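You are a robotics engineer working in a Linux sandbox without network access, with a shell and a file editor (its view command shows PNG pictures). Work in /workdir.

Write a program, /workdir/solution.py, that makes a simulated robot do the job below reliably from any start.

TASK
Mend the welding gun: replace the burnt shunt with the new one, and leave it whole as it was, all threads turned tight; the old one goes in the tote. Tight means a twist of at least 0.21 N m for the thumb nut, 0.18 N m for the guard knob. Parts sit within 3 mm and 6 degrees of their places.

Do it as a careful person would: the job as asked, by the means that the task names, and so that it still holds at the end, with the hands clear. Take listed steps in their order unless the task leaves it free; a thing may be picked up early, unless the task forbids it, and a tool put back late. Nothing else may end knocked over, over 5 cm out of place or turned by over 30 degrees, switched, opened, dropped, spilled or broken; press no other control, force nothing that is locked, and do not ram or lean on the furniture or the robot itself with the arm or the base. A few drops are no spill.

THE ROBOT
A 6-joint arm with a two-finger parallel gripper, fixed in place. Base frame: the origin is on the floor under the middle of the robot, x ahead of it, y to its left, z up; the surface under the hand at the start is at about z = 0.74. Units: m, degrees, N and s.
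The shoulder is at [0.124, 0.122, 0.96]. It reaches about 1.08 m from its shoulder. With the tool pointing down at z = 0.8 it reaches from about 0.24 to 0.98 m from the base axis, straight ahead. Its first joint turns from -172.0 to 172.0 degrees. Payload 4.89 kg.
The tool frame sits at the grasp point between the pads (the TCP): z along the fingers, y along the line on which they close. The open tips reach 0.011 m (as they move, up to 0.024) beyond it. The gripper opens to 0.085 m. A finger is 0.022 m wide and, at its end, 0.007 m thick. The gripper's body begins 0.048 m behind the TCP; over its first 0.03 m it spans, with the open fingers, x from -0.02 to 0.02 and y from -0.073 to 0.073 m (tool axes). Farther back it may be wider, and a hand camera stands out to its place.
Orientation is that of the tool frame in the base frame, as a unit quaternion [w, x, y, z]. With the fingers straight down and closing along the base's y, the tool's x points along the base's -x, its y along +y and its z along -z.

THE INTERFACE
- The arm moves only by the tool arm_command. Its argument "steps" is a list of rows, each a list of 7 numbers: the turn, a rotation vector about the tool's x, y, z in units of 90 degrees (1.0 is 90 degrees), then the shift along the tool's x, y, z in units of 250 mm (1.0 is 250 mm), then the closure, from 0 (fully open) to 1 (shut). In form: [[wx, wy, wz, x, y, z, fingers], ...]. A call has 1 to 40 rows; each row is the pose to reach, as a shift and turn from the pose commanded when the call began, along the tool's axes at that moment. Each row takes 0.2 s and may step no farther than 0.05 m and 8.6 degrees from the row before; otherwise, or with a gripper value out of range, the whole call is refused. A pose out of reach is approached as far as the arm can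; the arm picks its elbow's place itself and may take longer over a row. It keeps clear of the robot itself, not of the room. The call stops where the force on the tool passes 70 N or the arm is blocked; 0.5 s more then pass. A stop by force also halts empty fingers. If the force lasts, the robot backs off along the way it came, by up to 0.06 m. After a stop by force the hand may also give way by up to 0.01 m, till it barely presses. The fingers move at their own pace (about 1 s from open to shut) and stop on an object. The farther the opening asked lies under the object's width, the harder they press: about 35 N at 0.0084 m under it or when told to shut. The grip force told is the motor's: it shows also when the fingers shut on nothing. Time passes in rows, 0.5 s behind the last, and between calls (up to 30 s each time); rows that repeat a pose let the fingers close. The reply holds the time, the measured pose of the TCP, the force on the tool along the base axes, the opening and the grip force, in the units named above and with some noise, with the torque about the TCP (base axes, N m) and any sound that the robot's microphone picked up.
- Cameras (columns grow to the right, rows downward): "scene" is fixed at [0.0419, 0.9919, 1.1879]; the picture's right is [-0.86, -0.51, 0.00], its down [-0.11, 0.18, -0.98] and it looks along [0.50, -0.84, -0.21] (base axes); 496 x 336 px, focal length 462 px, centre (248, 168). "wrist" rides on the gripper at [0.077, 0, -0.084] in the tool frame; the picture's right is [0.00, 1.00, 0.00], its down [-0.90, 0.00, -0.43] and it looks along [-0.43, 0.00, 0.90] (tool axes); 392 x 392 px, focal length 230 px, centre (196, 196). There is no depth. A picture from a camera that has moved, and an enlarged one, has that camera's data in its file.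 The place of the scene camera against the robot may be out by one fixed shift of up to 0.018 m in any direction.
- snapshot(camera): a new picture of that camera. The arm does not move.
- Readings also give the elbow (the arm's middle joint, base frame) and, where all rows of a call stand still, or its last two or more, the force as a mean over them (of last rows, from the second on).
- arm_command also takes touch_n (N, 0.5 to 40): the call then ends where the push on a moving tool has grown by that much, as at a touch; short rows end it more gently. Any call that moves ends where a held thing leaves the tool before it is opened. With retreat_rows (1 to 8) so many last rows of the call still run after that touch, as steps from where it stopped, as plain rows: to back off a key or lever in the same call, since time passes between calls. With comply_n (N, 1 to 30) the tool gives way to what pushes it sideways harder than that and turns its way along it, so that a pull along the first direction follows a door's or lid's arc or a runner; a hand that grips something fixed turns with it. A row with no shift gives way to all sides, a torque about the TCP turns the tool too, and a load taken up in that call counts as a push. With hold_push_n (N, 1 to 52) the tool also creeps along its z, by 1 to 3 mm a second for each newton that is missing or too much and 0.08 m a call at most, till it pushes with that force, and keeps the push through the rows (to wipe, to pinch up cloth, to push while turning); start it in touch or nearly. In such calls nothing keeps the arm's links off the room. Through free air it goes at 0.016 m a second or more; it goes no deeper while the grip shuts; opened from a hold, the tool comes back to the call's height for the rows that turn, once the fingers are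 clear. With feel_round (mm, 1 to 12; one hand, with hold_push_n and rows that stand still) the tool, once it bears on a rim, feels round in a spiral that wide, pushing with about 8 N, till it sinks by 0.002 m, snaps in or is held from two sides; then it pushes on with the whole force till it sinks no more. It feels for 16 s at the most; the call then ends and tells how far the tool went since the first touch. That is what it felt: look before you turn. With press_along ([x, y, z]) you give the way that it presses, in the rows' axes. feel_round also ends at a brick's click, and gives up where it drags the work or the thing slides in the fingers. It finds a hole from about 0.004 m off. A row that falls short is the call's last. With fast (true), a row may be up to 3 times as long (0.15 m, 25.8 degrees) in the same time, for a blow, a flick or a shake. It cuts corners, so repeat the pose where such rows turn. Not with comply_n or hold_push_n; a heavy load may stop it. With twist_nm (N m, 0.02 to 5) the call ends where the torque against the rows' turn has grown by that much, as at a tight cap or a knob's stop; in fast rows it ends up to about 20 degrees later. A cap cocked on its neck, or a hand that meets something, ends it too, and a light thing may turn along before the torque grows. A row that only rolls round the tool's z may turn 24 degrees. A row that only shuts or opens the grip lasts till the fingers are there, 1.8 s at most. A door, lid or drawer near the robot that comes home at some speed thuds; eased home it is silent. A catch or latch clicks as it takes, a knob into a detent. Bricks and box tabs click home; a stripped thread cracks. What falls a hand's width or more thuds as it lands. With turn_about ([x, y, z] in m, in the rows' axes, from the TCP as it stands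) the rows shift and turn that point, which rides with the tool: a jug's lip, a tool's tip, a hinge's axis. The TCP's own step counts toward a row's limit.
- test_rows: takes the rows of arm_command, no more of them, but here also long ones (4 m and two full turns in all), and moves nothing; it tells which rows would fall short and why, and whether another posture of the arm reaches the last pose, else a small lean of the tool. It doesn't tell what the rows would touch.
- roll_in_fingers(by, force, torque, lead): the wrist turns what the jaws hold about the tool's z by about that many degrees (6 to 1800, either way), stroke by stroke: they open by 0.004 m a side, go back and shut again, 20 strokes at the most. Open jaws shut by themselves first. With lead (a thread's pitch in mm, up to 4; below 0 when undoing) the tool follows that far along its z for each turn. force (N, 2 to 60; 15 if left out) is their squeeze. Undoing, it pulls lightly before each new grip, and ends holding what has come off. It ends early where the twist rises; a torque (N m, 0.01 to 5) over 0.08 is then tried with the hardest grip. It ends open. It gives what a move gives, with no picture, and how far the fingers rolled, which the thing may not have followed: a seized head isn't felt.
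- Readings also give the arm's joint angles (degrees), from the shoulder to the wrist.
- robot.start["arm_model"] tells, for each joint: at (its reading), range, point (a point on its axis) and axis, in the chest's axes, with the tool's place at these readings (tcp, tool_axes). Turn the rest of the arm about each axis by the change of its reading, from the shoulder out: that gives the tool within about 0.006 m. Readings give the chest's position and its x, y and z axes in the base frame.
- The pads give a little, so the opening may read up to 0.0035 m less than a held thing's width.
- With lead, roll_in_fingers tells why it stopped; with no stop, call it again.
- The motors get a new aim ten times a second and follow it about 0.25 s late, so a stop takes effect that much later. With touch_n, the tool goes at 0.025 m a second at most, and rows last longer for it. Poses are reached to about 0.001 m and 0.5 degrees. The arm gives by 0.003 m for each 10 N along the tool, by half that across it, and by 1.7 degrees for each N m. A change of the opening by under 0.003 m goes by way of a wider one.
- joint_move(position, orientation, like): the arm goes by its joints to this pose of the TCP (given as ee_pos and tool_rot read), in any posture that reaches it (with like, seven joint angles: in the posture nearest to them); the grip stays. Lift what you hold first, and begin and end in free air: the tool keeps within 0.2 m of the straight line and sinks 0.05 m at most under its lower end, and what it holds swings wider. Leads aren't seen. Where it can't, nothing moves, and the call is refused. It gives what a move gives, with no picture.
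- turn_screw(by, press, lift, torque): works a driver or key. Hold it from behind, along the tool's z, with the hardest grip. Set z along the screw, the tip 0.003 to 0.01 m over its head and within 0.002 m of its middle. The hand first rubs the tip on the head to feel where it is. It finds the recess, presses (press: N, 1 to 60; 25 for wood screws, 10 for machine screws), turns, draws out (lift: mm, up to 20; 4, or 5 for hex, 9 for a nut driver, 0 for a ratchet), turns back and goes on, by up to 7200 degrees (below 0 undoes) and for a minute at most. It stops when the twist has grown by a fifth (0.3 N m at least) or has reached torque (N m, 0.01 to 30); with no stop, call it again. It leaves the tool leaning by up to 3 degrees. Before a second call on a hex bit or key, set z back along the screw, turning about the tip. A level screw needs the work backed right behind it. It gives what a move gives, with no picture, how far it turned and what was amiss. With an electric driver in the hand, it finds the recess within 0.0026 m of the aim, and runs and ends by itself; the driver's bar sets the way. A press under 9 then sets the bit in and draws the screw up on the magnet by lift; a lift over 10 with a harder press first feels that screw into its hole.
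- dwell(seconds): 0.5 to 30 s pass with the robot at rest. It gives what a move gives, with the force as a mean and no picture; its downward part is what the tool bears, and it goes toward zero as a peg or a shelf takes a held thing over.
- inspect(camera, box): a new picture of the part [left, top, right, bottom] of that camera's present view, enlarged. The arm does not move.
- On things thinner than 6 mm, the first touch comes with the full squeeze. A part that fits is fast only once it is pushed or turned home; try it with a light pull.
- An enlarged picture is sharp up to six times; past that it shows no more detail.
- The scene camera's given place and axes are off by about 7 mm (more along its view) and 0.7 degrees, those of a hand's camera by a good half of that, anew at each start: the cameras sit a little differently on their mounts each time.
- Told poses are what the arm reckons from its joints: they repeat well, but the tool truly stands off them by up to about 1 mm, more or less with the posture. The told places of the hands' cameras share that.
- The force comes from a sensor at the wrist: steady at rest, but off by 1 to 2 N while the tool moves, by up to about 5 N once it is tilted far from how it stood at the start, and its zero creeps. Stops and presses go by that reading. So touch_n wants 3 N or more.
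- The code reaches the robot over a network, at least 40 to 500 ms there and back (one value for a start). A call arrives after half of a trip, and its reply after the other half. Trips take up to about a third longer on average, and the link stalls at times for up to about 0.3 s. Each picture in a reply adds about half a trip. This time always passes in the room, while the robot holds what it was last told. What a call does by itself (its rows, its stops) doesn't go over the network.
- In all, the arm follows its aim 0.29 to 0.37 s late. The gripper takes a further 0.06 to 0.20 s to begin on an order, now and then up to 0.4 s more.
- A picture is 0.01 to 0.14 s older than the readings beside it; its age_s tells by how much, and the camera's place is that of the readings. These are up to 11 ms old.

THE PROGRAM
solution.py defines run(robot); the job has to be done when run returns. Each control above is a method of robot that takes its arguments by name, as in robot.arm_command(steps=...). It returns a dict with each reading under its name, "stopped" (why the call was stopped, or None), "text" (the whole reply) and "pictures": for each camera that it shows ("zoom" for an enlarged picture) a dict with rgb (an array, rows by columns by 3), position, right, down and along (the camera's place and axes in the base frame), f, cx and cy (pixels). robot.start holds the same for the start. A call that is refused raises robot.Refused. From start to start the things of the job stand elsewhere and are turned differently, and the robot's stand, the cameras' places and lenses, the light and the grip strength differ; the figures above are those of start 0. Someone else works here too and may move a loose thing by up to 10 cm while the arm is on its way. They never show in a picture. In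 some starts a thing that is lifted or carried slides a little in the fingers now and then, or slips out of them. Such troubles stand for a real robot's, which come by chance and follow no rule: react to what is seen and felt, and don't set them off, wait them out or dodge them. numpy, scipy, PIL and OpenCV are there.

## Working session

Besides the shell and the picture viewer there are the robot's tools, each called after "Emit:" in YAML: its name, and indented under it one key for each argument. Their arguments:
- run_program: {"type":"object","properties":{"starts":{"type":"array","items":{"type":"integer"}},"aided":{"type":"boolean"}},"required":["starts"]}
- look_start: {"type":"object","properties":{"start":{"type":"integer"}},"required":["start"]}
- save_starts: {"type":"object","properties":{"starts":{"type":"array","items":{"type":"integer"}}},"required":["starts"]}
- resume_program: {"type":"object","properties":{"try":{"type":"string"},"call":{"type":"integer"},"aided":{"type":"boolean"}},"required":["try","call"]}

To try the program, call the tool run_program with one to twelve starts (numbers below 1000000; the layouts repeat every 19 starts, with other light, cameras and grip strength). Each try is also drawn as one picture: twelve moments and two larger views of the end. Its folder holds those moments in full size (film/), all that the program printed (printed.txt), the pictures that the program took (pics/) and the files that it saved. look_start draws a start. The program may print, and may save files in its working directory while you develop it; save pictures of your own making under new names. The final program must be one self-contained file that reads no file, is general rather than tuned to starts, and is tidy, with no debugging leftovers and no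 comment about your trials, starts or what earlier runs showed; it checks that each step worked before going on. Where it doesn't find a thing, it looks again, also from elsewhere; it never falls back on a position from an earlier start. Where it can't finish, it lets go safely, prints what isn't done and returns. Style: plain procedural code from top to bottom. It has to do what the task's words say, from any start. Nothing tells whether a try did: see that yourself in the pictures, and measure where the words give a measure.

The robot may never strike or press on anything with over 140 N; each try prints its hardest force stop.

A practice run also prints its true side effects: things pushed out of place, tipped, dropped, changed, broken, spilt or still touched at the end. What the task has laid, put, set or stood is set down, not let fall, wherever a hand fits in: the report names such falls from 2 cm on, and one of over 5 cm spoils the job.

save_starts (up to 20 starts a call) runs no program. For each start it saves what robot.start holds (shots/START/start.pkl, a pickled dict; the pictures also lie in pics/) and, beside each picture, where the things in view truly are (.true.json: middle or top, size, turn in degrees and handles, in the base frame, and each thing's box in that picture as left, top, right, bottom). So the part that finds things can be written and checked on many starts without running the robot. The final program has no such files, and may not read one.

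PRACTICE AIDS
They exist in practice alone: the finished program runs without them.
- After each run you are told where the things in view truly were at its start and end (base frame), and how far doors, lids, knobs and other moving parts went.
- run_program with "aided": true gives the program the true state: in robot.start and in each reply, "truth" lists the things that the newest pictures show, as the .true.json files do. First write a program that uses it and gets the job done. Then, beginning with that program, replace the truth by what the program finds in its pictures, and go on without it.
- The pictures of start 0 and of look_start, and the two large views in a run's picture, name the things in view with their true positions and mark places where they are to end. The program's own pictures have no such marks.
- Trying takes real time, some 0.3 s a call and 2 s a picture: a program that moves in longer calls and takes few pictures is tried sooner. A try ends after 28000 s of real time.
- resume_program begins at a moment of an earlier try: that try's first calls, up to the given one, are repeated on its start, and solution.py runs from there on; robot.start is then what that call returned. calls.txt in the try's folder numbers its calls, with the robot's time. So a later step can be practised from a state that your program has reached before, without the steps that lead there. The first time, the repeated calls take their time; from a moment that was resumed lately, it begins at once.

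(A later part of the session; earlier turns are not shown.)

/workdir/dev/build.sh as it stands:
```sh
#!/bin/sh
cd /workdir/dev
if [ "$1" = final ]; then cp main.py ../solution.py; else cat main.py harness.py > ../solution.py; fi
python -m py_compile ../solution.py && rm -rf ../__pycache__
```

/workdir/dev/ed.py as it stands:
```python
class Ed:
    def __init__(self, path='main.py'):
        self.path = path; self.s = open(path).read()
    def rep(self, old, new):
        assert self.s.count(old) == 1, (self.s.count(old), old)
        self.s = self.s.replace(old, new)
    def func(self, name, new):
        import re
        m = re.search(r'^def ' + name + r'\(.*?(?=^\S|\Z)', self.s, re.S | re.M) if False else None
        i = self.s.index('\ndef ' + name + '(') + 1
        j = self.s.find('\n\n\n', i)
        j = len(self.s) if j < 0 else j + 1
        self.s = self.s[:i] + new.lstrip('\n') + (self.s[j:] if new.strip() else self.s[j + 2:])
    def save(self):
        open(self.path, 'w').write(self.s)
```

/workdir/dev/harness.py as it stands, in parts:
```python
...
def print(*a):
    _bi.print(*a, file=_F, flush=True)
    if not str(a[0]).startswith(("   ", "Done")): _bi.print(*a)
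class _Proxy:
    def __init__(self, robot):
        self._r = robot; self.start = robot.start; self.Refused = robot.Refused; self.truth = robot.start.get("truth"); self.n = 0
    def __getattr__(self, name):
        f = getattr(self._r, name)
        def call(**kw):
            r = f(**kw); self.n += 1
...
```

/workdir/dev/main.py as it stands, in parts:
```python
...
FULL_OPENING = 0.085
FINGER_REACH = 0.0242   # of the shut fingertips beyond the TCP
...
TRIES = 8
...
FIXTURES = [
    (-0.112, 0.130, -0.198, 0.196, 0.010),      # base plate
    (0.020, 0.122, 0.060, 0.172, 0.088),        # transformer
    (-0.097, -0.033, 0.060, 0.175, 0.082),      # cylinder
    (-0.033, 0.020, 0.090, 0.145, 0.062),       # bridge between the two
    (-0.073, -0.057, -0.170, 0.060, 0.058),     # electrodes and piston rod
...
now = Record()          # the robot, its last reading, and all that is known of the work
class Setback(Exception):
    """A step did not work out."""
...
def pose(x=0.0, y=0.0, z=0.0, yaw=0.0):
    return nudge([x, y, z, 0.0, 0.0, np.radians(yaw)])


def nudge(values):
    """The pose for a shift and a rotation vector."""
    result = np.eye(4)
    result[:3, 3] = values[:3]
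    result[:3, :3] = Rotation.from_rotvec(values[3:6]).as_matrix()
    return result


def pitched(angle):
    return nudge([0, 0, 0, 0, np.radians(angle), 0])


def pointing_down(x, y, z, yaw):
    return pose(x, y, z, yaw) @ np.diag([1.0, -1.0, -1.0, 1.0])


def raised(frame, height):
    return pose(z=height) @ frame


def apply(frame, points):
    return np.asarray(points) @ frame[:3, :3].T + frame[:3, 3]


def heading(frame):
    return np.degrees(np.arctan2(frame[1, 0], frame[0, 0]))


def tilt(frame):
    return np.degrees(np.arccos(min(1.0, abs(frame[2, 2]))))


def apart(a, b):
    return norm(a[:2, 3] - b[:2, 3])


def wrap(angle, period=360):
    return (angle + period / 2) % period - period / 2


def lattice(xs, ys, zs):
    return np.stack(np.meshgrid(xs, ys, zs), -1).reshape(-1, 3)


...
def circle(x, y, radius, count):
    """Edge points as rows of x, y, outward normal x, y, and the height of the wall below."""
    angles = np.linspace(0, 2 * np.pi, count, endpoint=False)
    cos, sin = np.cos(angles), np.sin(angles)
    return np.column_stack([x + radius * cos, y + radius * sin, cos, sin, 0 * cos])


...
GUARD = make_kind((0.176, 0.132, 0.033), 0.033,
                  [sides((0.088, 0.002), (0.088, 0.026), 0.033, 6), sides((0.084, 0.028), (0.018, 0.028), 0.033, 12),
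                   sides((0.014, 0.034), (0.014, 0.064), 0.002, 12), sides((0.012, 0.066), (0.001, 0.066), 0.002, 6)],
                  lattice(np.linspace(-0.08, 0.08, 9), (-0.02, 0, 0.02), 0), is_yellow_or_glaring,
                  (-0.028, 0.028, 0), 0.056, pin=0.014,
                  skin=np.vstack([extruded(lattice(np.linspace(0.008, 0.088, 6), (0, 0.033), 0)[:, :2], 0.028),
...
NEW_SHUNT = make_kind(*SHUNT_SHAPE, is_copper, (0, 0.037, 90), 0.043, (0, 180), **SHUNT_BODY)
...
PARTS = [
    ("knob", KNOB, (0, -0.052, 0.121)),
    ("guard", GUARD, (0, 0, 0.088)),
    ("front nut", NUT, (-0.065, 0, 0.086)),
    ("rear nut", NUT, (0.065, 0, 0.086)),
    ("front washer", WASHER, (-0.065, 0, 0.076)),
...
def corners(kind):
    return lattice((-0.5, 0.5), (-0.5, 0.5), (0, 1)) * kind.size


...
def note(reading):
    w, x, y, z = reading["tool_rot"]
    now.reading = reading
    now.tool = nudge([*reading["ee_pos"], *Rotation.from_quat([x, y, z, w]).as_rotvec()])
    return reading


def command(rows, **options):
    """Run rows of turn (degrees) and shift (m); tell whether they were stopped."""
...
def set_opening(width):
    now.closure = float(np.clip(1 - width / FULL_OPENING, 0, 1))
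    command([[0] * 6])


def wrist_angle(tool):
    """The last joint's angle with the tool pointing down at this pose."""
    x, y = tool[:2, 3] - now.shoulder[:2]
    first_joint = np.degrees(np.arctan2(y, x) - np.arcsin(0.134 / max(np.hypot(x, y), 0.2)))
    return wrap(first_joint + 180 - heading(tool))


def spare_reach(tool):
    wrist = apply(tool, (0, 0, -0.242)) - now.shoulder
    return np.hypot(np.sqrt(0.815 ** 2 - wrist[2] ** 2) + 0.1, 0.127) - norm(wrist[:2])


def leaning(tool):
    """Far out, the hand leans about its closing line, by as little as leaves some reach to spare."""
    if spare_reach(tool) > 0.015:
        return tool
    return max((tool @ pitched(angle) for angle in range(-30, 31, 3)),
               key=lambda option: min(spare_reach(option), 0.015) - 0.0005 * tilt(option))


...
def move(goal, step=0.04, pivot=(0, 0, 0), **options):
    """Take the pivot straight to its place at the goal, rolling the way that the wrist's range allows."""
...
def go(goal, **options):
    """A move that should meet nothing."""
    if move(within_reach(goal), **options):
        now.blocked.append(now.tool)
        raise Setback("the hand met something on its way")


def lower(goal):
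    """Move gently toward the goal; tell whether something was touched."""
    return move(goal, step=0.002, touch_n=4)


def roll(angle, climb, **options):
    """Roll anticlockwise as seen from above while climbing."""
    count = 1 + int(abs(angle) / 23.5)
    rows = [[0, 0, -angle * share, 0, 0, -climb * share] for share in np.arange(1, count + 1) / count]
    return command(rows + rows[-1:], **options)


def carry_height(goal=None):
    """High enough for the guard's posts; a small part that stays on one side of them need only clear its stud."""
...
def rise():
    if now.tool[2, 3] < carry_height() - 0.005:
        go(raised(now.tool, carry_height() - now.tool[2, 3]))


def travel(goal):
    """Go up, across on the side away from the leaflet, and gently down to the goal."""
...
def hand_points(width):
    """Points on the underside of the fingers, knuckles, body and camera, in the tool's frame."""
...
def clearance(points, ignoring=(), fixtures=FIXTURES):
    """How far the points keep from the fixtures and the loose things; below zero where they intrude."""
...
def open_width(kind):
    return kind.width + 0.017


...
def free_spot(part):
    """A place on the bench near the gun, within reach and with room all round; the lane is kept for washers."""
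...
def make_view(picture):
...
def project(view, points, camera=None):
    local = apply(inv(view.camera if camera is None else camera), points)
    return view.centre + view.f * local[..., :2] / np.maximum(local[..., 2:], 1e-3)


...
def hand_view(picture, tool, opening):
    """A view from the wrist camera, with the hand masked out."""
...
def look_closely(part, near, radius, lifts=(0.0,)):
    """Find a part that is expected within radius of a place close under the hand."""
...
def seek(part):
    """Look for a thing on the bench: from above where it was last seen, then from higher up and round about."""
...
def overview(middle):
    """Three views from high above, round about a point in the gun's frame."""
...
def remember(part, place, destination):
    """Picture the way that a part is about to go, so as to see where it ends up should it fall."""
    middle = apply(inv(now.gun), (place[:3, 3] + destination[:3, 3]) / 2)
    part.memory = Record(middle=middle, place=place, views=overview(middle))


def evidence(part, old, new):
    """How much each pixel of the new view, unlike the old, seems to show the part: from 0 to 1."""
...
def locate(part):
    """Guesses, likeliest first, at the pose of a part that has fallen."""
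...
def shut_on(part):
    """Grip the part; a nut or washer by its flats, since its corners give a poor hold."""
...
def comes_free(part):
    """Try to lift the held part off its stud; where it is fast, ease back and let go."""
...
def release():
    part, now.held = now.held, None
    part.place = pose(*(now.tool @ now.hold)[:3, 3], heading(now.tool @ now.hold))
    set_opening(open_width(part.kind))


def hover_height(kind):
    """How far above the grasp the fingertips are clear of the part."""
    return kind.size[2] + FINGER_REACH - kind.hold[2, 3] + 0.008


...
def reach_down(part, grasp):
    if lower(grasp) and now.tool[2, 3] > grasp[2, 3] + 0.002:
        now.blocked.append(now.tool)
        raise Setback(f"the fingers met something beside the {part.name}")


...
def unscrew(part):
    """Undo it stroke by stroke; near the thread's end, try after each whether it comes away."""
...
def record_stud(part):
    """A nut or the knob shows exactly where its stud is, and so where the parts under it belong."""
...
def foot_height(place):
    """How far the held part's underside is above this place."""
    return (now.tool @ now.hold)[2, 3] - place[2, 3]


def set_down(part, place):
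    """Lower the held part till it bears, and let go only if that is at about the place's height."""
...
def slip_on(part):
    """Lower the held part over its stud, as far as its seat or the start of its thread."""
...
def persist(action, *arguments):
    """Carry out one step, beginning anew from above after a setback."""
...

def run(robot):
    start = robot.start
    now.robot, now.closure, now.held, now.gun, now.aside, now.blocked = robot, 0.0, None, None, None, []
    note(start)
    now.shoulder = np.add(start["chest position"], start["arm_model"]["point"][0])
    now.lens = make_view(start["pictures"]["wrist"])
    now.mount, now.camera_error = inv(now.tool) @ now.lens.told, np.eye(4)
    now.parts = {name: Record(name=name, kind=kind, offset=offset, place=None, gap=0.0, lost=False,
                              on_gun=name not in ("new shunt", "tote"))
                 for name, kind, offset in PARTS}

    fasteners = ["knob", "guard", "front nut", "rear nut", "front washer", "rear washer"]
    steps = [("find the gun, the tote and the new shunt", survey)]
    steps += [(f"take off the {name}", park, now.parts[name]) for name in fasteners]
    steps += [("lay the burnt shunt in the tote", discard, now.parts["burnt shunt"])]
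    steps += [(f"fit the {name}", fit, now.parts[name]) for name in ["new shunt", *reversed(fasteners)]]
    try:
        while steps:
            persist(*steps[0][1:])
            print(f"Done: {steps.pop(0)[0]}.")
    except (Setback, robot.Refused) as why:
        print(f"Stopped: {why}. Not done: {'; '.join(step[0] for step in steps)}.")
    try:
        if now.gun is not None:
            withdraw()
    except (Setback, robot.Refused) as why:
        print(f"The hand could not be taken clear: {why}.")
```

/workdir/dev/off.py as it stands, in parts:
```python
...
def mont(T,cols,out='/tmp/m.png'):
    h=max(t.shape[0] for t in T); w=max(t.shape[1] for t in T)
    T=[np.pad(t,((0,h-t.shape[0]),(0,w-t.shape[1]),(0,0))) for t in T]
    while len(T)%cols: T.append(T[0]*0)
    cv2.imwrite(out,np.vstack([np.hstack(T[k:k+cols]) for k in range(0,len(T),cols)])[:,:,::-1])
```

```bash
cd /workdir/dev
cat > /tmp/e3.py <<'EOF'
import sys; sys.path.insert(0,'/workdir/dev')
from ed import Ed
e=Ed()
e.rep('''    """Points on the underside of the fingers, knuckles, body and camera, in the tool's frame."""''','''    """Points on the underside of the fingers, knuckles, body, camera and wrist, in the tool's frame."""''')
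e.rep('''np.linspace(-0.03, 0.03, 6), -0.06)])''','''np.linspace(-0.03, 0.03, 6), -0.06),
                      lattice((-0.05, 0.05), (-0.05, 0, 0.05), (-0.1, -0.15, -0.2, -0.25))])''')
e.func("hand_pose",'''
def ease(part, place, tool, width):
    """How well this tool pose serves for the part at this place: by the hand's room, the wrist, and past mishaps."""
    level = apply(place, corners(part.kind))[:, 2].min() - now.gun[2, 3]
    fixtures = [box for box in FIXTURES if box[4] > level + 0.004 and norm((place - part.seat)[:3, 3]) > 0.01]
    room = clearance(apply(tool, hand_points(width)), (part.name, now.aside), fixtures)
    blocked = sum(apart(tool, old) < 0.02 and abs(wrap(heading(tool) - heading(old))) < 25 for old in now.blocked)
    wrist = abs(wrist_angle(tool))
    return (min(room, 0.01) + min(spare_reach(tool), 0.0) - 0.02 * blocked - (wrist > 165) - 1e-5 * wrist
            - 2e-5 * abs(wrap(heading(tool) - now.work_yaw)))


def hand_pose(part, place, hold):
    """Of the tool poses that have the part at this place, the one with room for the hand."""
    return max((leaning(place @ pose(yaw=turn) @ inv(hold)) for turn in part.kind.turns),
               key=lambda tool: ease(part, place, tool, open_width(part.kind)))
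''')
e.func("lies_flat",'''
def level_place(part, guess):
    """Look down on a guessed place; give the part's own if it lies level there, else None."""
    near = pose(*guess[:3, 3], heading(guess))
    station = near[:2, 3] - 0.05 * pose(yaw=now.work_yaw)[:2, 0]
    travel(leaning(pointing_down(*station, now.gun[2, 3] + 0.22, now.work_yaw)))
    place = look_closely(part, near, 0.025, (-0.012, -0.006, 0.0, 0.006, 0.012))
    if place is None or tilt(place) > 10:
        return None
    levels = now.gun[2, 3] + np.array([0.0] + [box[4] for box in FIXTURES])
    level = levels[np.argmin(abs(levels - place[2, 3]))]
    return pose(*place[:2, 3], level if abs(level - place[2, 3]) < 0.004 else place[2, 3], heading(place))
''')
e.rep('''    middle = apply(inv(now.gun), (place[:3, 3] + destination[:3, 3]) / 2)
''','''    open_for(part)
    middle = apply(inv(now.gun), (place[:3, 3] + destination[:3, 3]) / 2)
''')
e.rep('''    views = overview(part.memory.middle)
''','''    open_for(part)
    views = overview(part.memory.middle)
''')
e.rep('''def ease(''','''def open_for(part):
    if abs(now.reading["opening"] - open_width(part.kind)) > 0.003:
        rise()
        set_opening(open_width(part.kind))


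def ease(''')
e.func("lay_flat",'''
def pitch_when_level(hold):
    """How far the hand must lean, camera up, to have the part upright; and how much of that it has room for."""
    needed = np.degrees(np.arctan2(hold[0, 2], -hold[2, 2]))
    return needed, np.clip(needed, -20, 50)


def askew_grasps(part, lying):
    """The tool poses, each with its merit and opening, from which the part can be gripped as it lies."""
    for rank, (x, height, yaw, width) in enumerate(part.kind.handles):
        handle = lying @ pose(x, 0, height, yaw)
        for closing in (handle[:3, 1], -handle[:3, 1]):
            slope = np.clip(np.arcsin(closing[2]), -0.6, 0.6)
            upright = pointing_down(*handle[:3, 3], np.degrees(np.arctan2(closing[1], closing[0])) + 90)
            for lean in (0,) if part.kind.is_round else (0, -10, -20, 15, 30):
                tool = upright @ nudge([0, 0, 0, -slope, 0, 0]) @ pitched(lean) @ pose(z=-0.012)
                needed, possible = pitch_when_level(inv(tool) @ lying)
                drawbacks = (1e-4 * abs(needed - possible) + 2e-5 * abs(lean) + 0.1 * max(0.0, abs(closing[2]) - 0.6)
                             + 0.002 * (rank > 0 and not part.kind.is_round))
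                yield ease(part, lying, tool, width + 0.022) - drawbacks, tool, width + 0.022


def fetch(part, lying):
    """Grip a part that lies askew, and stand it on the open bench as upright as the hand can."""
    spot = free_spot(part)
    remember(part, lying, spot)
    _, grasp, opening = max(askew_grasps(part, lying), key=lambda option: option[0])
    set_opening(opening)
    travel(grasp @ pose(z=-0.06))
    touched = lower(grasp)
    now.blocked.append(grasp)           # should this fail, the hand will come another way
    if norm((now.tool - grasp)[:3, 3]) > 0.012:
        move(grasp @ pose(z=-0.06), step=0.005)
        raise Setback(f"the fingers met something beside the {part.name}")
    if touched:
        move(now.tool @ pose(z=-0.002))
    set_opening(0.0)
    start = now.tool
    if now.reading["opening"] > 0.004:
        take_hold(part, inv(start) @ lying)
    if now.held is None or move(raised(start, carry_height() - start[2, 3]), step=0.004, touch_n=15):
        move(start, step=0.004, touch_n=15)
        now.held = None
        set_opening(opening)
        raise Setback(f"the {part.name} did not come away")
    now.blocked.pop()
    needed, possible = pitch_when_level(now.hold)
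    now.hold = pose(*now.hold[:3, 3]) @ pitched(needed - possible) @ pose(*-now.hold[:3, 3]) @ now.hold
    set_down(part, spot)
    if part.kind.is_round:
        push_over(part)


def push_over(part):
    """Brush over a small part that has just been let go, so that it falls flat if it stands on edge."""
    if now.grip > 0.7 * part.kind.width:        # it was held across its rim
        roll(90 if now.reading["joint angles"][6] > 0 else -90, 0.0)
    pushing = raised(now.tool, now.gun[2, 3] + part.kind.top + 0.007 + FINGER_REACH - now.tool[2, 3])
    move(pushing)
    move(pushing @ pose(y=0.035), step=0.005, touch_n=8)
''')
e.func("recover",'''
def recover(part):
    """Find a part that has fallen, and see to it that it stands level where the hand can take it."""
    guesses = locate(part)
    places = (level_place(part, guess) for guess in [*guesses, part.memory.place])
    place = next((place for place in places if place is not None), None)
    seated = place is not None and norm((place - part.seat)[:3, 3]) < 0.004
    if place is not None and (part.kind.is_round or seated or place[2, 3] < now.gun[2, 3] + 0.006):
        part.place, part.on_gun = place, seated
    elif place is not None or not seek(part):
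        if place is None and not guesses:
            raise Setback(f"the {part.name} is nowhere to be seen")
        fetch(part, guesses[0] if place is None else place)
        if not seek(part):
            raise Setback(f"the {part.name} does not stand level yet")
    part.lost = False
''')
e.func("approach",'''
def approach(part, just_seen=False):
    """Bring the open fingers just above the part and measure where it is; give the pose of the grasp."""
    kind = part.kind
    open_for(part)
    for _ in range(TRIES):
        hover = raised(hand_pose(part, part.place, kind.hold), hover_height(kind))
        travel(hover)
        place = look_closely(part, part.place, 0.012 if kind.is_round or part.on_gun else 0.1)
        if place is None and not just_seen:
            just_seen = not part.on_gun and seek(part)
            if just_seen:
                continue
            part.lost = not part.on_gun
            raise Setback(f"the {part.name} is not where it was")
        part.place = part.place if place is None else place
        grasp = hand_pose(part, part.place, kind.hold)
        if apart(grasp, hover) < 0.015 and abs(wrap(heading(grasp) - heading(hover))) < 20:
            go(raised(grasp, hover_height(kind)))
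            return grasp
    raise Setback(f"the {part.name} does not stay in one place")
''')
e.func("take_hold",'''
def take_hold(part, hold):
    now.held, now.hold, now.grip, part.on_gun = part, hold, now.reading["opening"], False
''')
e.rep('''        take_hold(part)
        if comes_free(part):''','''        take_hold(part, kind.hold)
        if comes_free(part):''')
e.func("take",'''
def take(part, destination):
    """Get the part into the hand and clear of its stud."""
    if now.held is part:
        return
    was_lost = part.lost
    if was_lost:
        recover(part)
    remember(part, part.place, destination)
    reach_down(part, approach(part, was_lost))
    part.memory.place, on_gun = part.place, part.on_gun
    if on_gun and part.kind.pitch:
        record_stud(part)
        unscrew(part)
    else:
        shut_on(part)
        take_hold(part, part.kind.hold)
        if on_gun and not comes_free(part):
            raise Setback(f"the {part.name} sticks on its studs")
''')
e.rep("    if not lower(raised(goal, -0.008)) or foot_height(place) > sag:","    if not lower(raised(goal, -0.015)) or foot_height(place) > sag:")
e.rep('''    take(part)
    set_down(part, spot)''','''    take(part, spot)
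    set_down(part, spot)''')
e.rep('''    take(part)
    now.aside''','''    take(part, tote.place)
    now.aside''')
e.rep('''        take(part)
        slip_on(part)''','''        take(part, part.seat)
        slip_on(part)''')
e.save()
EOF
python /tmp/e3.py; python -m pyflakes main.py 2>/dev/null; python - <<'EOF'
import main
print(main.NEW_SHUNT.skin.shape, main.GUARD.skin.shape)
print(main.NEW_SHUNT.skin[::4].round(3).tolist())
EOF
```

```text
(60, 3) (60, 3)
[[0.03, 0.016, 0.0], [0.047, 0.016, 0.0], [0.065, 0.016, 0.0], [0.082, 0.016, 0.0], [0.03, 0.016, 0.006], [0.047, 0.016, 0.006], [0.065, 0.016, 0.006], [0.082, 0.016, 0.006], [0.017, 0.016, 0.0], [0.022, 0.016, 0.012], [0.022, 0.016, 0.021], [0.02, 0.016, 0.029], [0.016, 0.016, 0.037], [0.008, 0.016, 0.041], [0.0, 0.016, 0.043]]
```

```bash
cd /workdir/dev
cat > /tmp/e4.py <<'EOF'
import sys; sys.path.insert(0,'/workdir/dev')
from ed import Ed
e=Ed()
e.func("set_down",'''
def set_down(part, place, doubt=0.0):
    """Lower the held part till it bears, and let go only if that is at about the place's height."""
    goal = hand_pose(part, place, now.hold)
    sag = 0.01 + 0.12 * part.kind.size[0] + doubt       # how much lower it may hang if it has slid
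    travel(raised(goal, sag + 0.005))
    if not lower(raised(goal, -0.008 - doubt)) or foot_height(place) > sag:
        now.blocked.append(now.tool)
        raise Setback(f"the {part.name} found no level place to stand")
    release()
    part.place[2, 3] = place[2, 3]
''')
e.rep('''    set_down(part, spot)
    if part.kind.is_round:''','''    set_down(part, spot, doubt=0.025)
    if part.kind.is_round:''')
e.save()
h=Ed('harness.py')
h.rep('''    if not str(a[0]).startswith(("   ", "Done")): _bi.print(*a)
''','''    if not str(a[0]).startswith(("   ", "Done")): _bi.print(*a)
    if str(a[0]).startswith("Done"):
        _bi.print(f"   STATE at call {now.robot.n}", file=_F, flush=True)
        st = {k: getattr(now, k) for k in ("gun", "work_yaw", "mount", "camera_error", "shoulder", "closure")}
        st["parts"] = {n: {k: getattr(p, k) for k in ("place", "seat", "gap", "lost", "on_gun")} for n, p in now.parts.items()}
        _pk.dump(st, open(f"state_{now.robot.n}.pkl", "wb"))
''')
h.rep('''def run(robot):
    try:''','''_locate, _remember, _fetch, _askew = locate, remember, fetch, askew_grasps
_DROPS = []
def _true_all(part):
    key = {"knob": "knob", "guard": "shunt guard", "burnt shunt": "burnt", "new shunt": "new shunt"}.get(part.name, part.name.split()[-1])
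    return [(np.round(apply(inv(now.gun), t["centre"]), 3).tolist(), round(float(wrap(t["yaw"] + 90 - heading(now.gun)))), t.get("tilt")) for t in now.robot.truth or [] if key in t["name"] and "centre" in t]
def locate(part):
    g = _locate(part)
    _DROPS.append(dict(name=part.name, before=[v.index for v in part.memory.views], after=list(range(len(_LOG) - 3, len(_LOG))), middle=part.memory.middle, place=part.memory.place, gun=now.gun, truth=now.robot.truth, guesses=g))
    _pk.dump(_DROPS, open("drops.pkl", "wb"))
    print("   LOCATE", part.name, [(np.round(apply(inv(now.gun) @ p, (0, 0, part.kind.size[2] / 2)), 3).tolist(), np.round(Rotation.from_matrix((inv(now.gun) @ p)[:3, :3]).as_euler("xyz", degrees=True)).tolist()) for p in g], "TRUE", _true_all(part))
    return g
def askew_grasps(part, lying):
    o = list(_askew(part, lying)); m, tool, w = max(o, key=lambda o: o[0]); r = inv(now.gun) @ tool
    print("   FETCH", part.name, "merit", round(m, 4), "tcp", np.round(r[:3, 3], 3).tolist(), "h", round(heading(r)), "tilt", round(tilt(r)), "w", w, "pitch", np.round(pitch_when_level(inv(tool) @ lying)))
    return o
def run(robot):
    try:''')
h.save()
EOF
python /tmp/e4.py
cat > mkexp.py <<'EOF'
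# mkexp.py run call exp.py  -> solution.py for resume_program
import sys, glob, base64
run=glob.glob(f'/workdir/runs/{sys.argv[1]}*')[0]
blob=base64.b64encode(open(f'{run}/state_{sys.argv[2]}.pkl','rb').read()).decode()
setup='''

def _restore(robot):
    import base64
    st = _pk.loads(base64.b64decode(%r))
    robot = _Proxy(robot)
    now.robot, now.held, now.aside, now.blocked = robot, None, None, []
    note(robot.start)
    now.lens = make_view(robot.snapshot(camera="wrist")["pictures"]["wrist"])
    now.parts = {name: Record(name=name, kind=kind, offset=offset, **st["parts"][name]) for name, kind, offset in PARTS}
    del st["parts"]
    now.__dict__.update(st)


def _drop(part):
    """Let go as a slip would."""
    now.held = None
    part.place, part.lost = pose(*now.tool[:2, 3], now.gun[2, 3], heading(now.tool @ now.hold)), True
    print("DROP", part.name, "at", np.round(apply(inv(now.gun) @ now.tool @ now.hold, (0, 0, 0)), 3))
    set_opening(open_width(part.kind))
    command([[0, 0, 0, 0, 0, -0.003]] * 3)


def run(robot):
    _restore(robot)
    try:
        experiment()
    except Setback as why:
        print("GAVE UP", why)
    finally:
        _pk.dump(_LOG, open("log.pkl", "wb"))

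''' % blob
open('/workdir/solution.py','w').write(open('main.py').read()+open('harness.py').read()+setup+open(sys.argv[3]).read())
EOF
./build.sh; python -m pyflakes main.py; python - <<'EOF'
import json
print(json.load(open('/workdir/shots/0/pics/000_wrist.true.json')))
EOF
```

```text
{'time_s': 0.0, 'things': [{'name': 'new shunt', 'centre': [0.738, 0.238, 0.761], 'size': [0.032, 0.164, 0.043], 'yaw': 24.0, 'tilt': 0, 'foot_top_z': [0.74, 0.783], 'box': [313, 189, 387, 227]}, {'name': 'pressure washer', 'centre': [0.545, 0.0, 0.821], 'size': [0.031, 0.029, 0.01], 'yaw': -90.0, 'tilt': 0, 'foot_top_z': [0.816, 0.826]}, {'name': 'shunt guard', 'centre': [0.61, 0.0, 0.844], 'size': [0.132, 0.176, 0.033], 'yaw': -90.0, 'tilt': 0, 'foot_top_z': [0.828, 0.861], 'box': [223, 111, 308, 220]}, {'name': 'guard knob', 'centre': [0.61, -0.052, 0.872], 'size': [0.034, 0.032, 0.023], 'yaw': -90.0, 'tilt': 0, 'foot_top_z': [0.861, 0.884], 'box': [222, 164, 245, 187]}, {'name': 'burnt shunt', 'centre': [0.61, 0.0, 0.831], 'size': [0.032, 0.164, 0.043], 'yaw': -90.0, 'tilt': 0, 'foot_top_z': [0.81, 0.853]}, {'name': 'tote', 'top': [0.665, -0.395, 0.744], 'size': [0.198, 0.098], 'yaw': -85.0}]}
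python3.13: No module named pyflakes
```

Emit:
run_program:
  starts: [7,8,9,1]
  aided: true

```text
start 7: the program ran to its end; ended at 1440 s after 625 calls; force stops 0; side effects: none; picture: runs/031_start7/film.png
truly, at the start (base frame, m): new shunt middle [0.301, 0.771, 0.761], turned 26.0 degrees; pressure washer middle [0.491, 0.492, 0.821], turned -45.0 degrees; pressure washer middle [0.583, 0.584, 0.821], turned -45.0 degrees; shunt guard middle [0.537, 0.538, 0.844], turned -45.0 degrees; guard knob middle [0.574, 0.501, 0.872], turned -45.0 degrees; burnt shunt middle [0.537, 0.538, 0.831], turned -45.0 degrees
truly, at the end (base frame, m): new shunt middle [0.538, 0.538, 0.831], turned -46.0 degrees; pressure washer middle [0.491, 0.491, 0.821], turned -63.0 degrees; pressure washer middle [0.583, 0.584, 0.821], turned -64.0 degrees; shunt guard middle [0.537, 0.538, 0.844], turned -45.0 degrees; guard knob middle [0.574, 0.501, 0.872], turned -94.0 degrees; burnt shunt middle [0.938, 0.427, 0.765], turned 57.0 degrees; tote top [0.93, 0.418, 0.744], turned -31.0 degrees; leaflet middle [0.763, 0.779, 0.873], turned -54.0 degrees

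start 8: the program ran to its end; ended at 1944 s after 748 calls; force stops 0; side effects: none; picture: runs/031_start8/film.png
truly, at the start (base frame, m): new shunt middle [0.308, 0.809, 0.761], turned -101.0 degrees; shunt guard middle [0.396, 0.537, 0.844], turned -45.0 degrees; guard knob middle [0.433, 0.501, 0.872], turned -45.0 degrees; tote top [0.772, 0.354, 0.744], turned -74.0 degrees; tote middle [0.772, 0.354, 0.757], turned -74.0 degrees
truly, at the end (base frame, m): shunt guard middle [0.396, 0.538, 0.844], turned -45.0 degrees; guard knob middle [0.433, 0.501, 0.872], turned -117.0 degrees; burnt shunt middle [0.769, 0.352, 0.765], turned -164.0 degrees; tote top [0.772, 0.354, 0.744], turned -74.0 degrees; leaflet middle [0.581, 0.808, 0.873], turned -46.0 degrees
Trying again: the front washer slipped out of the fingers.

start 9: the program ran to its end; ended at 1572 s after 656 calls; force stops 0; side effects: none; picture: runs/031_start9/film.png
truly, at the start (base frame, m): new shunt middle [0.406, 0.82, 0.761], turned -10.0 degrees; shunt guard middle [0.502, 0.502, 0.844], turned -45.0 degrees; guard knob middle [0.539, 0.465, 0.872], turned -45.0 degrees; tote top [0.807, 0.333, 0.744], turned -63.0 degrees
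truly, at the end (base frame, m): shunt guard middle [0.502, 0.501, 0.844], turned -45.0 degrees; guard knob middle [0.539, 0.465, 0.872], turned -58.0 degrees; burnt shunt middle [0.806, 0.335, 0.765], turned 27.0 degrees; tote top [0.807, 0.333, 0.744], turned -63.0 degrees

start 1: the program ran to its end; ended at 1410 s after 624 calls; force stops 0; side effects: none; picture: runs/031_start1/film.png
truly, at the start (base frame, m): new shunt middle [0.158, 0.688, 0.761], turned -37.0 degrees; shunt guard middle [0.431, 0.502, 0.844], turned -45.0 degrees; guard knob middle [0.468, 0.465, 0.872], turned -45.0 degrees; burnt shunt middle [0.431, 0.502, 0.831], turned -45.0 degrees; tote top [0.741, 0.276, 0.744], turned -13.0 degrees
truly, at the end (base frame, m): new shunt middle [0.431, 0.503, 0.831], turned 135.0 degrees; shunt guard middle [0.431, 0.502, 0.844], turned -45.0 degrees; guard knob middle [0.468, 0.465, 0.872], turned -95.0 degrees; burnt shunt middle [0.742, 0.274, 0.765], turned 77.0 degrees; tote top [0.741, 0.276, 0.744], turned -13.0 degrees
```

```bash
cd /workdir; for s in 7 8 9 1; do echo "== $s"; grep -v "^   #" runs/031_start$s/log.txt | grep "NONE\|LOCATE\|FETCH\|Trying\|Stopped\|STATE\|HOLD\|CAL" | cut -c1-230 | tr '\n' '|' | sed 's/|   STATE at call/ /g' | tr '|' '\n'; done; grep " tote " runs/031_start7/log.txt | cut -c1-200
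```

```text
== 7
   CAL [-2.5 -0.2  4.2] [-0.16  0.03  0.53] gun [0.5368 0.538  0.74  ] 44.97 ([-0.2, 0.0, 0.0], -0.0, 0)
   @6 tote NONE r0.550 free=False score0.50 sup0.54 vis1.00 merit1.04 next1.03 at[0.4631, 0.5713, 0.74] h-43.5 tl0.0 errNone
   @5 new shunt NONE r0.550 free=False score0.55 sup0.54 vis1.00 merit1.09 next1.01 at[0.9546, 0.4806, 0.74] h-26.9 tl0.0 err([653.6, -290.4, 0.0], 37.1, 0)  28  86  112  167  226  253  281  311
   HOLD new shunt [ 0.5 -0.  -0.7] [-0.4  1.9 -0.5]  340
   HOLD rear washer [-0.1  0.3  0.3] [-0.1  0.  -0. ]  371
   HOLD front washer [0.4 0.2 0.3] [-0.   0.1  0.1]  400
   HOLD rear nut [-0.8  0.3  0.2] [-0.   0.1  0. ]  463
   HOLD front nut [0.2 0.2 0.3] [0.3 0.1 0. ]  529
   HOLD guard [0.2 0.3 0.8] [-0.2 -0.1 -0.1]  559
   HOLD knob [-0.2  0.6  0.5] [-0.4 -0.1  0.1]  622
== 8
   CAL [-3.   0.7 12.7] [-0.36  0.21 -0.07] gun [0.3959 0.5372 0.7398] 44.97 ([-0.1, 0.2, -0.2], -0.0, 0)
   @6 tote NONE r0.550 free=False score0.46 sup0.61 vis1.00 merit1.07 next1.05 at[0.3239, 0.5698, 0.7398] h-43.4 tl0.0 err([-448.1, 215.8, -0.2], 30.6, None)
   @5 new shunt NONE r0.550 free=False score0.59 sup0.39 vis1.00 merit0.98 next1.22 at[0.5332, 0.4282, 0.7398] h46.8 tl0.0 err([225.2, -380.8, -0.2], 57.8, 0)  29  87  113  171  229
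Trying again: the front washer slipped out of the fingers.
   LOCATE front washer [([-0.169, -0.088, 0.005], [0.0, 0.0, 180.0]), ([-0.166, -0.118, 0.005], [0.0, 0.0, 180.0]), ([-0.184, -0.061, 0.07], [0.0, 0.0, 180.0])] TRUE [([-0.171, -0.098, 0.016], 141, 122), ([0.065, -0.0, 0.081], 0, 
   @30 front washer NONE r0.025 free=True score0.63 sup0.35 vis1.00 merit0.99 next0.95 at[0.3455, 0.3485, 0.7551] h-133.0 tl21.5 err([1.5, 1.5, 20.1], 41.0, 122)
   @31 front washer NONE r0.025 free=True score0.58 sup0.31 vis1.00 merit0.89 next0.91 at[0.3448, 0.346, 0.7508] h-134.9 tl17.3 err([0.8, -1.0, 15.8], 39.1, 122)
   @32 front washer NONE r0.025 free=True score0.57 sup0.34 vis1.00 merit0.91 next0.91 at[0.3267, 0.3478, 0.8234] h-135.9 tl13.9 err([-17.3, 0.8, 88.4], 38.1, 122)
   @33 front washer NONE no candidates
   @34 front washer NONE r0.252 free=False score0.77 sup0.44 vis1.00 merit1.21 next1.10 at[0.3452, 0.3474, 0.7398] h-135.0 tl0.0 err([1.2, 0.4, 4.8], 39.0, 122)
   @35 front washer NONE r0.384 free=False score0.79 sup0.69 vis1.00 merit1.48 next1.23 at[0.3461, 0.3464, 0.7398] h-135.0 tl0.0 err([2.1, -0.6, 4.8], 39.0, 122)
   @36 front washer NONE r0.360 free=False score0.64 sup0.34 vis1.00 merit0.98 next0.98 at[0.3471, 0.3476, 0.7398] h-135.0 tl0.0 err([3.1, 0.6, 4.8], 39.0, 122)
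   @37 front washer NONE r0.360 free=False score0.71 sup0.52 vis1.00 merit1.23 next1.10 at[0.3454, 0.347, 0.7398] h-135.0 tl0.0 err([1.4, 0.0, 4.8], 39.0, 122)
   @38 front washer NONE r0.384 free=False score0.62 sup0.40 vis1.00 merit1.01 next1.07 at[0.4445, 0.6582, 0.7398] h-135.0 tl0.0 err([2.5, 75.2, -76.2], 0.0, 0)
   @39 front washer NONE r0.384 free=False score0.64 sup0.55 vis1.00 merit1.19 next1.07 at[0.1999, 0.6014, 0.7398] h-135.0 tl0.0 err([-242.1, 18.4, -76.2], 0.0, 0)
   @40 front washer NONE r0.360 free=False score0.79 sup0.53 vis1.00 merit1.32 next0.00 at[0.346, 0.347, 0.7398] h-135.0 tl0.0 err([2.0, -0.0, 4.8], 39.0, 122)
   FETCH front washer merit -0.0007 tcp [-0.169, -0.088, 0.017] h 120 tilt 0 w 0.053 pitch [0. 0.]  370  398  428
   HOLD new shunt [0.1 0.  0.4] [0.4 0.6 0.2]  459
   HOLD rear washer [0.1 0.  0.1] [ 0.  -0.1  0.1]  490
   HOLD front washer [-0.6  0.   0.2] [ 0.  -0.1 -0.1]  519
   HOLD rear nut [-0.2  0.1 -0. ] [-0.2 -0.  -0. ]  585
   HOLD front nut [-0.6 -0.   0.2] [-0.  -0.2 -0. ]  653
   HOLD guard [ 0.2 -0.1 -0.7] [0.1 0.1 0. ]  680
   HOLD knob [-0.2 -0.1  0. ] [ 0.2 -0.1  0. ]  745
== 9
   CAL [2.  0.3 7.5] [ 0.16 -0.09 -0.15] gun [0.5008 0.5026 0.7396] 45.11 ([-1.2, 0.6, -0.4], 0.1, 0)
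   @6 tote NONE r0.550 free=False score0.46 sup0.45 vis1.00 merit0.91 next1.06 at[0.4098, 0.551, 0.7396] h-45.0 tl0.0 err([-397.2, 218.0, -0.4], 18.0, None)
   @5 new shunt NONE r0.550 free=False score0.60 sup0.35 vis1.00 merit0.95 next1.12 at[0.6373, 0.3925, 0.7396] h46.9 tl0.0 err([231.3, -427.5, -0.4], -33.1, 0)  29  86  112  174  233  263  294  323
   HOLD new shunt [-0.7  0.3  0.9] [ 0.1  0.6 -0.1]  353
   HOLD rear washer [0.7 0.5 0. ] [-0.   0.2 -0. ]  390
   HOLD front washer [ 0.8  0.4 -0.2] [ 0.1 -0.  -0. ]  425
   HOLD rear nut [0.7 0.5 0.1] [-0.1 -0.3 -0. ]  491
   HOLD front nut [-0.1  0.6 -0.1] [-0.3 -0.1  0. ]  558
   HOLD guard [-0.6  0.3  0.2] [ 0.2  0.3 -0.2]  588
   HOLD knob [ 0.7  0.6 -0.1] [-0.1  0.  -0.1]  653
== 1
   CAL [-1.   2.2 -5.2] [-0.06 -0.   -0.23] gun [0.4308 0.5017 0.7396] 45.01 ([-0.2, -0.3, -0.4], 0.0, 0)
   @6 tote NONE r0.550 free=False score0.49 sup0.66 vis1.00 merit1.15 next1.00 at[0.3557, 0.5354, 0.7396] h-44.1 tl0.0 err([-385.3, 259.4, -0.4], -31.1, None)
   @5 new shunt NONE r0.550 free=False score0.62 sup0.58 vis1.00 merit1.20 next1.07 at[0.4106, 0.6063, 0.7396] h-44.9 tl0.0 err([252.6, -81.7, -0.4], 82.1, 0)  29  86  111  169  227  253  278  306
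   HOLD new shunt [ 0.3 -0.1  0.8] [-0.5  1.1 -0.3]  335
   HOLD rear washer [ 0.4 -0.   0. ] [-0.  -0.2  0. ]  366
   HOLD front washer [-0.7 -0.1 -0. ] [ 0. -0.  0.]  395
   HOLD rear nut [ 1.  -0.1  0.1] [0.1 0.3 0. ]  462
   HOLD front nut [ 0.4 -0.   0.1] [ 0.1 -0.1 -0. ]  528
   HOLD guard [0.6 0.  0.7] [0.1 0.3 0.4]  558
   HOLD knob [-0.2 -0.   0.1] [-0.   0.1 -0. ]  621
   @5 tote OK r0.550 free=False score0.77 sup0.94 vis0.79 merit1.92 next1.56 at[0.9275, 0.4174, 0.74] h-31.6 tl0.0 errNone
   @6 tote NONE r0.550 free=False score0.50 sup0.54 vis1.00 merit1.04 next1.03 at[0.4631, 0.5713, 0.74] h-43.5 tl0.0 errNone
Done: find the gun, the tote and the new shunt.
   @35 tote OK r0.120 free=False score0.45 sup0.74 vis0.52 merit1.62 next1.56 at[0.9315, 0.4173, 0.74] h-32.5 tl0.0 err([1.5, -0.7, 0.0], -1.5, None)
```

```bash
cd /workdir; grep -B6 -A2 "slipped" runs/031_start8/log.txt | cut -c1-200;  grep -A32 "FETCH" runs/031_start8/log.txt | cut -c1-170; cd dev; cat > drops.py <<'EOF'
# drops.py run [k...] : show before/after/evidence for located drops
import sys
from off import *
def load(run):
    run=glob.glob(f'/workdir/runs/{run}*')[0]; L=pickle.load(open(run+'/log.pkl','rb')); D=pickle.load(open(run+'/drops.pkl','rb'))
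    for d in D:
        setup(); now.gun=d['gun']; now.work_yaw=heading(L[d['after'][0]]['tool']); part=now.parts[d['name']]
        def V(i):
            e=L[i]; now.camera_error=e['error']; return hand_view(e['pic'],e['tool'],e['opening'])
        part.memory=Record(middle=d['middle'],place=d['place'],views=[V(i) for i in d['before']])
        yield d,part,[V(i) for i in d['after']]
def truth(d):
    key = {"knob": "knob", "guard": "shunt guard", "burnt shunt": "burnt", "new shunt": "new shunt"}.get(d['name'], d['name'].split()[-1])
    return [t for t in d['truth'] if key in t['name'] and 'centre' in t]
if __name__=='__main__':
    T=[]
    for k,(d,part,views) in enumerate(load(sys.argv[1])):
        if sys.argv[2:] and str(k) not in sys.argv[2:]: continue
        maps=[evidence(part,o,n) for o,n in zip(part.memory.views,views)]
        g=d['guesses'][0] if d['guesses'] else part.memory.place
        for v,m in zip(views,maps):
            c=project(v,apply(g,(0,0,part.kind.size[2]/2))); r=30 if part.kind.is_round else 65; sc=260/(2*r)
            A=np.array([[sc,0,130-sc*c[0]],[0,sc,130-sc*c[1]]])
            a=cv2.warpAffine(np.clip(v.image,0,255).astype('u1'),A,(260,260)); b=cv2.warpAffine(np.dstack([m*255]*3).astype('u1'),A,(260,260))
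            if not part.kind.is_round:
                for x,y in project(v,apply(g,part.kind.skin))@A[:,:2].T+A[:,2]: cv2.circle(b,(int(x),int(y)),1,(255,0,255),-1)
            T+=[a,b]
    mont(T,6)
EOF
python drops.py 031_start8
```

```text
   #250 t651 arm_1  p[0.3498, 0.4918, 0.8406] h-119.9 tl0.3 j7 -14.2 F[-0.19, -0.1, 1.01] Tz0.0 o0.03 
   #251 t655 arm_16 {'touch_n': 15} p[0.3496, 0.4913, 0.867] h-120.0 tl0.3 j7 -14.2 F[-0.24, 0.08, -0.2] Tz-0.02 o0.03 
   #252 t658 arm_5  p[0.2763, 0.4164, 0.8697] h-135.0 tl0.3 j7 1.1 F[-0.83, -0.3, 0.56] Tz-0.02 o0.0236 stopped in row 5: the held thing left the tool; the commanded pose is now the measured one
   #253 t659 arm_4  p[0.2763, 0.4164, 0.8698] h-135.0 tl0.3 j7 1.1 F[-0.41, 0.14, 0.53] Tz-0.01 o0.0236 
   #254 t661 arm_1  p[0.2763, 0.4164, 0.8698] h-135.0 tl0.3 j7 1.1 F[-0.3, 0.17, 0.58] Tz-0.01 o0.0476 
   #255 t663 arm_3  p[0.2763, 0.4165, 0.8727] h-135.0 tl0.3 j7 1.1 F[-0.46, 0.18, 0.28] Tz-0.02 o0.0476 
Trying again: the front washer slipped out of the fingers.
   #256 t665 arm_4  p[0.2763, 0.4162, 0.914] h-135.0 tl0.3 j7 1.1 F[-0.93, -0.51, 0.43] Tz-0.01 o0.0476 
   #257 t668 arm_7  p[0.276, 0.4165, 1.0901] h-135.0 tl0.3 j7 1.1 F[-0.6, -0.2, 0.84] Tz0.0 o0.0476 
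   FETCH front washer merit -0.0007 tcp [-0.169, -0.088, 0.017] h 120 tilt 0 w 0.053 pitch [0. 0.]
   #320 t764 arm_1  p[0.2226, 0.4707, 1.0902] h-135.2 tl0.5 j7 10.6 F[-0.1, 0.17, 0.41] Tz-0.02 o0.0536 
   #321 t767 arm_10  p[0.3387, 0.3558, 1.0895] h165.1 tl0.5 j7 49.3 F[0.06, 0.06, 0.72] Tz-0.01 o0.0536 
   #322 t776 arm_40 {'touch_n': 8} p[0.3392, 0.3555, 0.9006] h165.1 tl0.2 j7 49.5 F[-0.16, 0.07, 0.98] Tz0.01 o0.0536 
   #323 t781 arm_19 {'touch_n': 8} p[0.3377, 0.3546, 0.8169] h165.1 tl0.2 j7 49.5 F[-0.11, 0.22, 0.99] Tz0.0 o0.0536 
   #324 t788 arm_33 {'touch_n': 4} p[0.3383, 0.355, 0.7604] h165.1 tl0.5 j7 49.7 F[0.0, 1.1, 1.4] Tz-0.01 o0.0536 stopped in row 31: TOUCH
   #325 t790 arm_3  p[0.3384, 0.355, 0.7624] h165.1 tl0.5 j7 49.7 F[-0.02, 0.65, 0.21] Tz-0.01 o0.0536 
   #326 t792 arm_1  p[0.3392, 0.3555, 0.7635] h165.1 tl0.5 j7 49.7 F[-0.23, -0.35, 2.52] Tz0.01 o0.0312 
   #327 t801 arm_40 {'touch_n': 15} p[0.3394, 0.3555, 0.9129] h165.1 tl0.5 j7 49.6 F[-0.48, 0.41, -0.36] Tz0.0 o0.0312 
   #328 t804 arm_10  p[0.2756, 0.4181, 0.913] h-135.2 tl0.3 j7 1.2 F[0.01, 0.1, -0.02] Tz-0.01 o0.0312 
   #329 t810 arm_24 {'touch_n': 8} p[0.2764, 0.4182, 0.8074] h-134.7 tl0.3 j7 0.8 F[-0.26, 0.08, 0.1] Tz0.01 o0.0312 
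   #330 t816 arm_40 {'touch_n': 4} p[0.2766, 0.4184, 0.7637] h-134.7 tl0.3 j7 0.8 F[-0.2, 0.2, 1.6] Tz-0.01 o0.0312 stopped in row 24: TOUCH
   #331 t818 arm_4  p[0.2766, 0.4184, 0.7637] h-134.7 tl0.3 j7 0.8 F[-0.12, 0.41, 1.1] Tz0.0 o0.0312 
   #332 t819 arm_1  p[0.2766, 0.4184, 0.7637] h-135.2 tl0.3 j7 1.3 F[-0.15, 0.35, 1.27] Tz0.0 o0.048 
   #333 t821 arm_5  p[0.2764, 0.4183, 0.7636] h-44.9 tl0.6 j7 -89.0 F[0.0, 0.4, 1.0] Tz0.01 o0.048 
   #334 t823 arm_3  p[0.2762, 0.4184, 0.781] h-45.2 tl0.6 j7 -88.9 F[0.12, 0.06, 0.48] Tz-0.01 o0.048 
   #335 t826 arm_9 {'touch_n': 8} p[0.2521, 0.3933, 0.7813] h-44.7 tl0.7 j7 -89.4 F[0.27, 0.36, 0.48] Tz-0.01 o0.048 
   #336 t828 arm_7  p[0.2512, 0.3934, 0.9488] h-44.7 tl0.6 j7 -89.2 F[-0.29, -0.08, 0.73] Tz-0.02 o0.048 
   #337 t832 arm_14  p[0.2762, 0.4183, 0.9502] h-135.1 tl0.3 j7 1.4 F[-0.1, 0.07, 0.77] Tz0.0 o0.048 
   #338 t834 arm_3  p[0.2761, 0.4174, 0.9492] h-135.1 tl0.4 j7 1.0 F[-0.1, 0.01, 0.88] Tz-0.02 o0.0476 
   @44 front washer OK r0.252 free=False score0.94 sup1.00 vis1.00 merit1.94 next0.00 at[0.2814, 0.4249, 0.7398] h-74.8 tl0.0 err([-0.6, -0.1, -0.2], 15.2, 180)
   #340 t837 arm_6  p[0.2758, 0.417, 1.0899] h-135.1 tl0.4 j7 0.9 F[-0.21, -0.11, 0.79] Tz0.0 o0.048 
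   #341 t839 arm_5  p[0.3636, 0.3361, 1.0896] h-135.1 tl0.2 j7 -14.1 F[0.19, 0.02, 0.64] Tz-0.01 o0.048 
   #342 t841 arm_3  p[0.3636, 0.336, 1.0908] h-135.1 tl0.3 j7 -14.3 F[-0.37, 0.34, 0.32] Tz-0.02 o0.048 
   #344 t843 arm_6  p[0.2277, 0.3476, 1.091] h-134.7 tl0.3 j7 -1.3 F[0.5, 0.2, 1.1] Tz0.0 o0.048 out of reach, approached as far as the arm can: row 4 (row 4: the arm wou
   #345 t845 arm_3  p[0.2281, 0.3476, 1.0908] h-134.7 tl0.3 j7 -1.4 F[0.2, 0.2, 0.7] Tz-0.01 o0.048 out of reach, approached as far as the arm can: row 1 (row 1: the arm 
   #346 t846 arm_3  p[0.2281, 0.3476, 1.0908] h-134.7 tl0.3 j7 -1.4 F[0.1, 0.1, 0.8] Tz0.0 o0.048 out of reach, approached as far as the arm can: row 1 (row 1: the arm wo
   #348 t849 arm_7  p[0.1943, 0.5062, 1.0912] h-135.3 tl0.3 j7 15.6 F[-0.02, 0.47, 0.96] Tz-0.02 o0.048 
   #349 t851 arm_3  p[0.1942, 0.5062, 1.0896] h-134.8 tl0.3 j7 15.1 F[-0.05, 0.12, 0.73] Tz0.0 o0.0476 
   #351 t854 arm_5  p[0.281, 0.4249, 1.0891] h-134.8 tl0.3 j7 1.0 F[0.23, -0.17, 0.5] Tz0.0 o0.048 
   #352 t863 arm_40 {'touch_n': 8} p[0.2816, 0.4252, 0.9017] h-134.8 tl0.2 j7 0.9 F[-0.25, 0.41, 0.94] Tz-0.02 o0.0476 
   #353 t869 arm_26 {'touch_n': 8} p[0.2815, 0.4247, 0.7813] h-134.8 tl0.1 j7 1.0 F[-0.21, 0.34, 0.68] Tz0.01 o0.048 
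   @48 front washer OK r0.012 free=False score0.95 sup1.00 vis1.00 merit1.95 next1.00 at[0.2815, 0.4253, 0.7398] h-74.8 tl0.0 err([-0.5, 0.3, -0.2], 15.2, 180)
```

View /tmp/m.png

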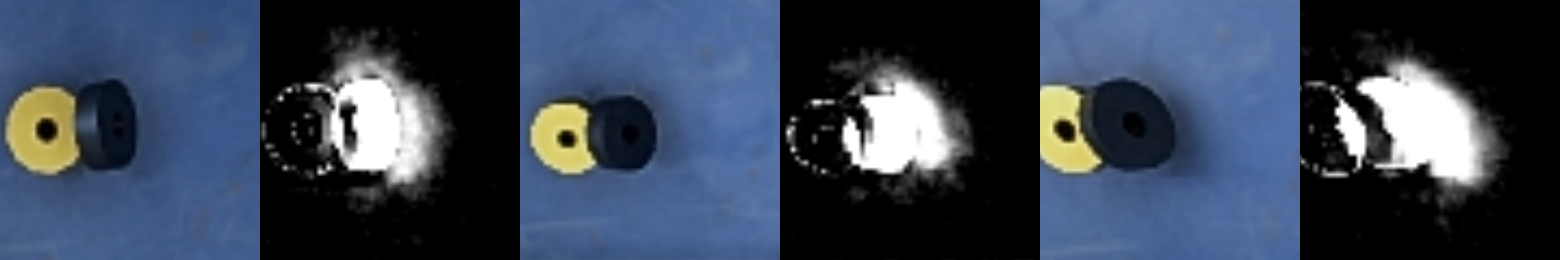

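```bash
cd /workdir/dev; grep "#344" ../runs/031_start8/log.txt | cut -c100-400; cat > drop_lib.py <<'EOF'
import os, random
def _fling(part, a, b, share):
    """Carry from a toward b and let go on the way."""
    pa, pb = hand_pose(part, a, now.hold), hand_pose(part, b, now.hold)
    height = max(carry_height(pb), pa[2, 3])
    line = pb[:3, 3] - pa[:3, 3]; line[2] = 0; length = norm(line); unit = line / length
    lead = min(0.08, share * length)
    start = pose(*(unit * (share * length - lead))) @ raised(pa, height - pa[2, 3])
    travel(start)
    if share == 0:
        return _drop(part)
    d = inv(now.tool)[:3, :3] @ unit
    shut, wide = now.closure, float(1 - open_width(part.kind) / FULL_OPENING)
    rows = [[0, 0, 0, *(d * lead * k / 2 / 0.25), shut if k < 3 else wide] for k in (1, 2, 3)]
    note(now.robot.arm_command(steps=np.array(rows + rows[-1:]).tolist()))
    _drop(part)

def cycle(name, other, shares):
    part = now.parts[name]
    for k, share in enumerate(shares):
        try:
            persist(take, part, other if k == 0 else part.seat)
        except Setback as why:
            print("RESULT FAIL", k - 1, why); return False
        if k: print("RESULT ok", k - 1, "t", now.reading["time_s"])
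        try:
            if share is not None:
                _fling(part, part.seat, other, share)
        except Setback as why:
            print("natural", why)
    persist(park, part)
    return True
EOF
cat drop_lib.py > expA.py; cat >> expA.py <<'EOF'
def experiment():
    cycle("burnt shunt", now.parts["tote"].place, [0, 0.1, 0.6, 0.22, 0.35, 0.05, None])
EOF
python mkexp.py 031_start1 278 expA.py; sed -n 275,280p ../runs/031_start1/calls.txt | cut -c1-150
```

```text
t of reach, approached as far as the arm can: row 4 (row 4: the arm would meet the robot's body; short by 0.021 m and 0.0 degrees)
275 593.7 s arm_command
276 595.2 s arm_command
277 596.4 s arm_command
278 597.9 s arm_command
279 598.9 s arm_command
280 601.0 s arm_command
```

Emit:
resume_program:
  try: "031_start1"
  call: 278
  aided: true

```text
start 1: the program ran to its end; ended at 1463 s after 519 calls; force stops 0; side effects: wg burnt was dropped, not set down; picture: runs/032_start1/film.png
truly, at the start (base frame, m): new shunt middle [0.158, 0.688, 0.761], turned -37.0 degrees; shunt guard middle [0.431, 0.502, 0.844], turned -45.0 degrees; guard knob middle [0.468, 0.465, 0.872], turned -45.0 degrees; burnt shunt middle [0.431, 0.502, 0.831], turned -45.0 degrees; tote top [0.741, 0.276, 0.744], turned -13.0 degrees
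truly, at the end (base frame, m): new shunt middle [0.158, 0.688, 0.761], turned -37.0 degrees; pressure washer middle [0.311, 0.382, 0.745], turned -61.0 degrees; pressure washer middle [0.405, 0.624, 0.833], turned -61.0 degrees; shunt guard middle [0.141, 0.41, 0.756], turned -45.0 degrees; thumb nut middle [0.467, 0.198, 0.749], turned -62.0 degrees; thumb nut middle [0.396, 0.156, 0.749], turned -62.0 degrees; guard knob middle [0.381, 0.283, 0.751], turned -44.0 degrees; burnt shunt middle [0.466, 0.492, 0.771], turned 113.0 degrees; tote top [0.741, 0.276, 0.744], turned -13.0 degrees; leaflet middle [0.754, 0.713, 0.873], turned -45.0 degrees; tote middle [0.741, 0.276, 0.757], turned -13.0 degrees
DROP burnt shunt at [-0.001  0.     0.151]
RESULT ok 0 t 697.0
DROP burnt shunt at [ 0.009 -0.057  0.15 ]
Trying again: the fingers met something beside the burnt shunt.
Trying again: the fingers met something beside the burnt shunt.
Trying again: the fingers met something beside the burnt shunt.
Trying again: the burnt shunt did not come away.
Trying again: the fingers met something beside the burnt shunt.
Trying again: the fingers met something beside the burnt shunt.
Trying again: the fingers met something beside the burnt shunt.
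RESULT FAIL 1 the fingers met something beside the burnt shunt
```

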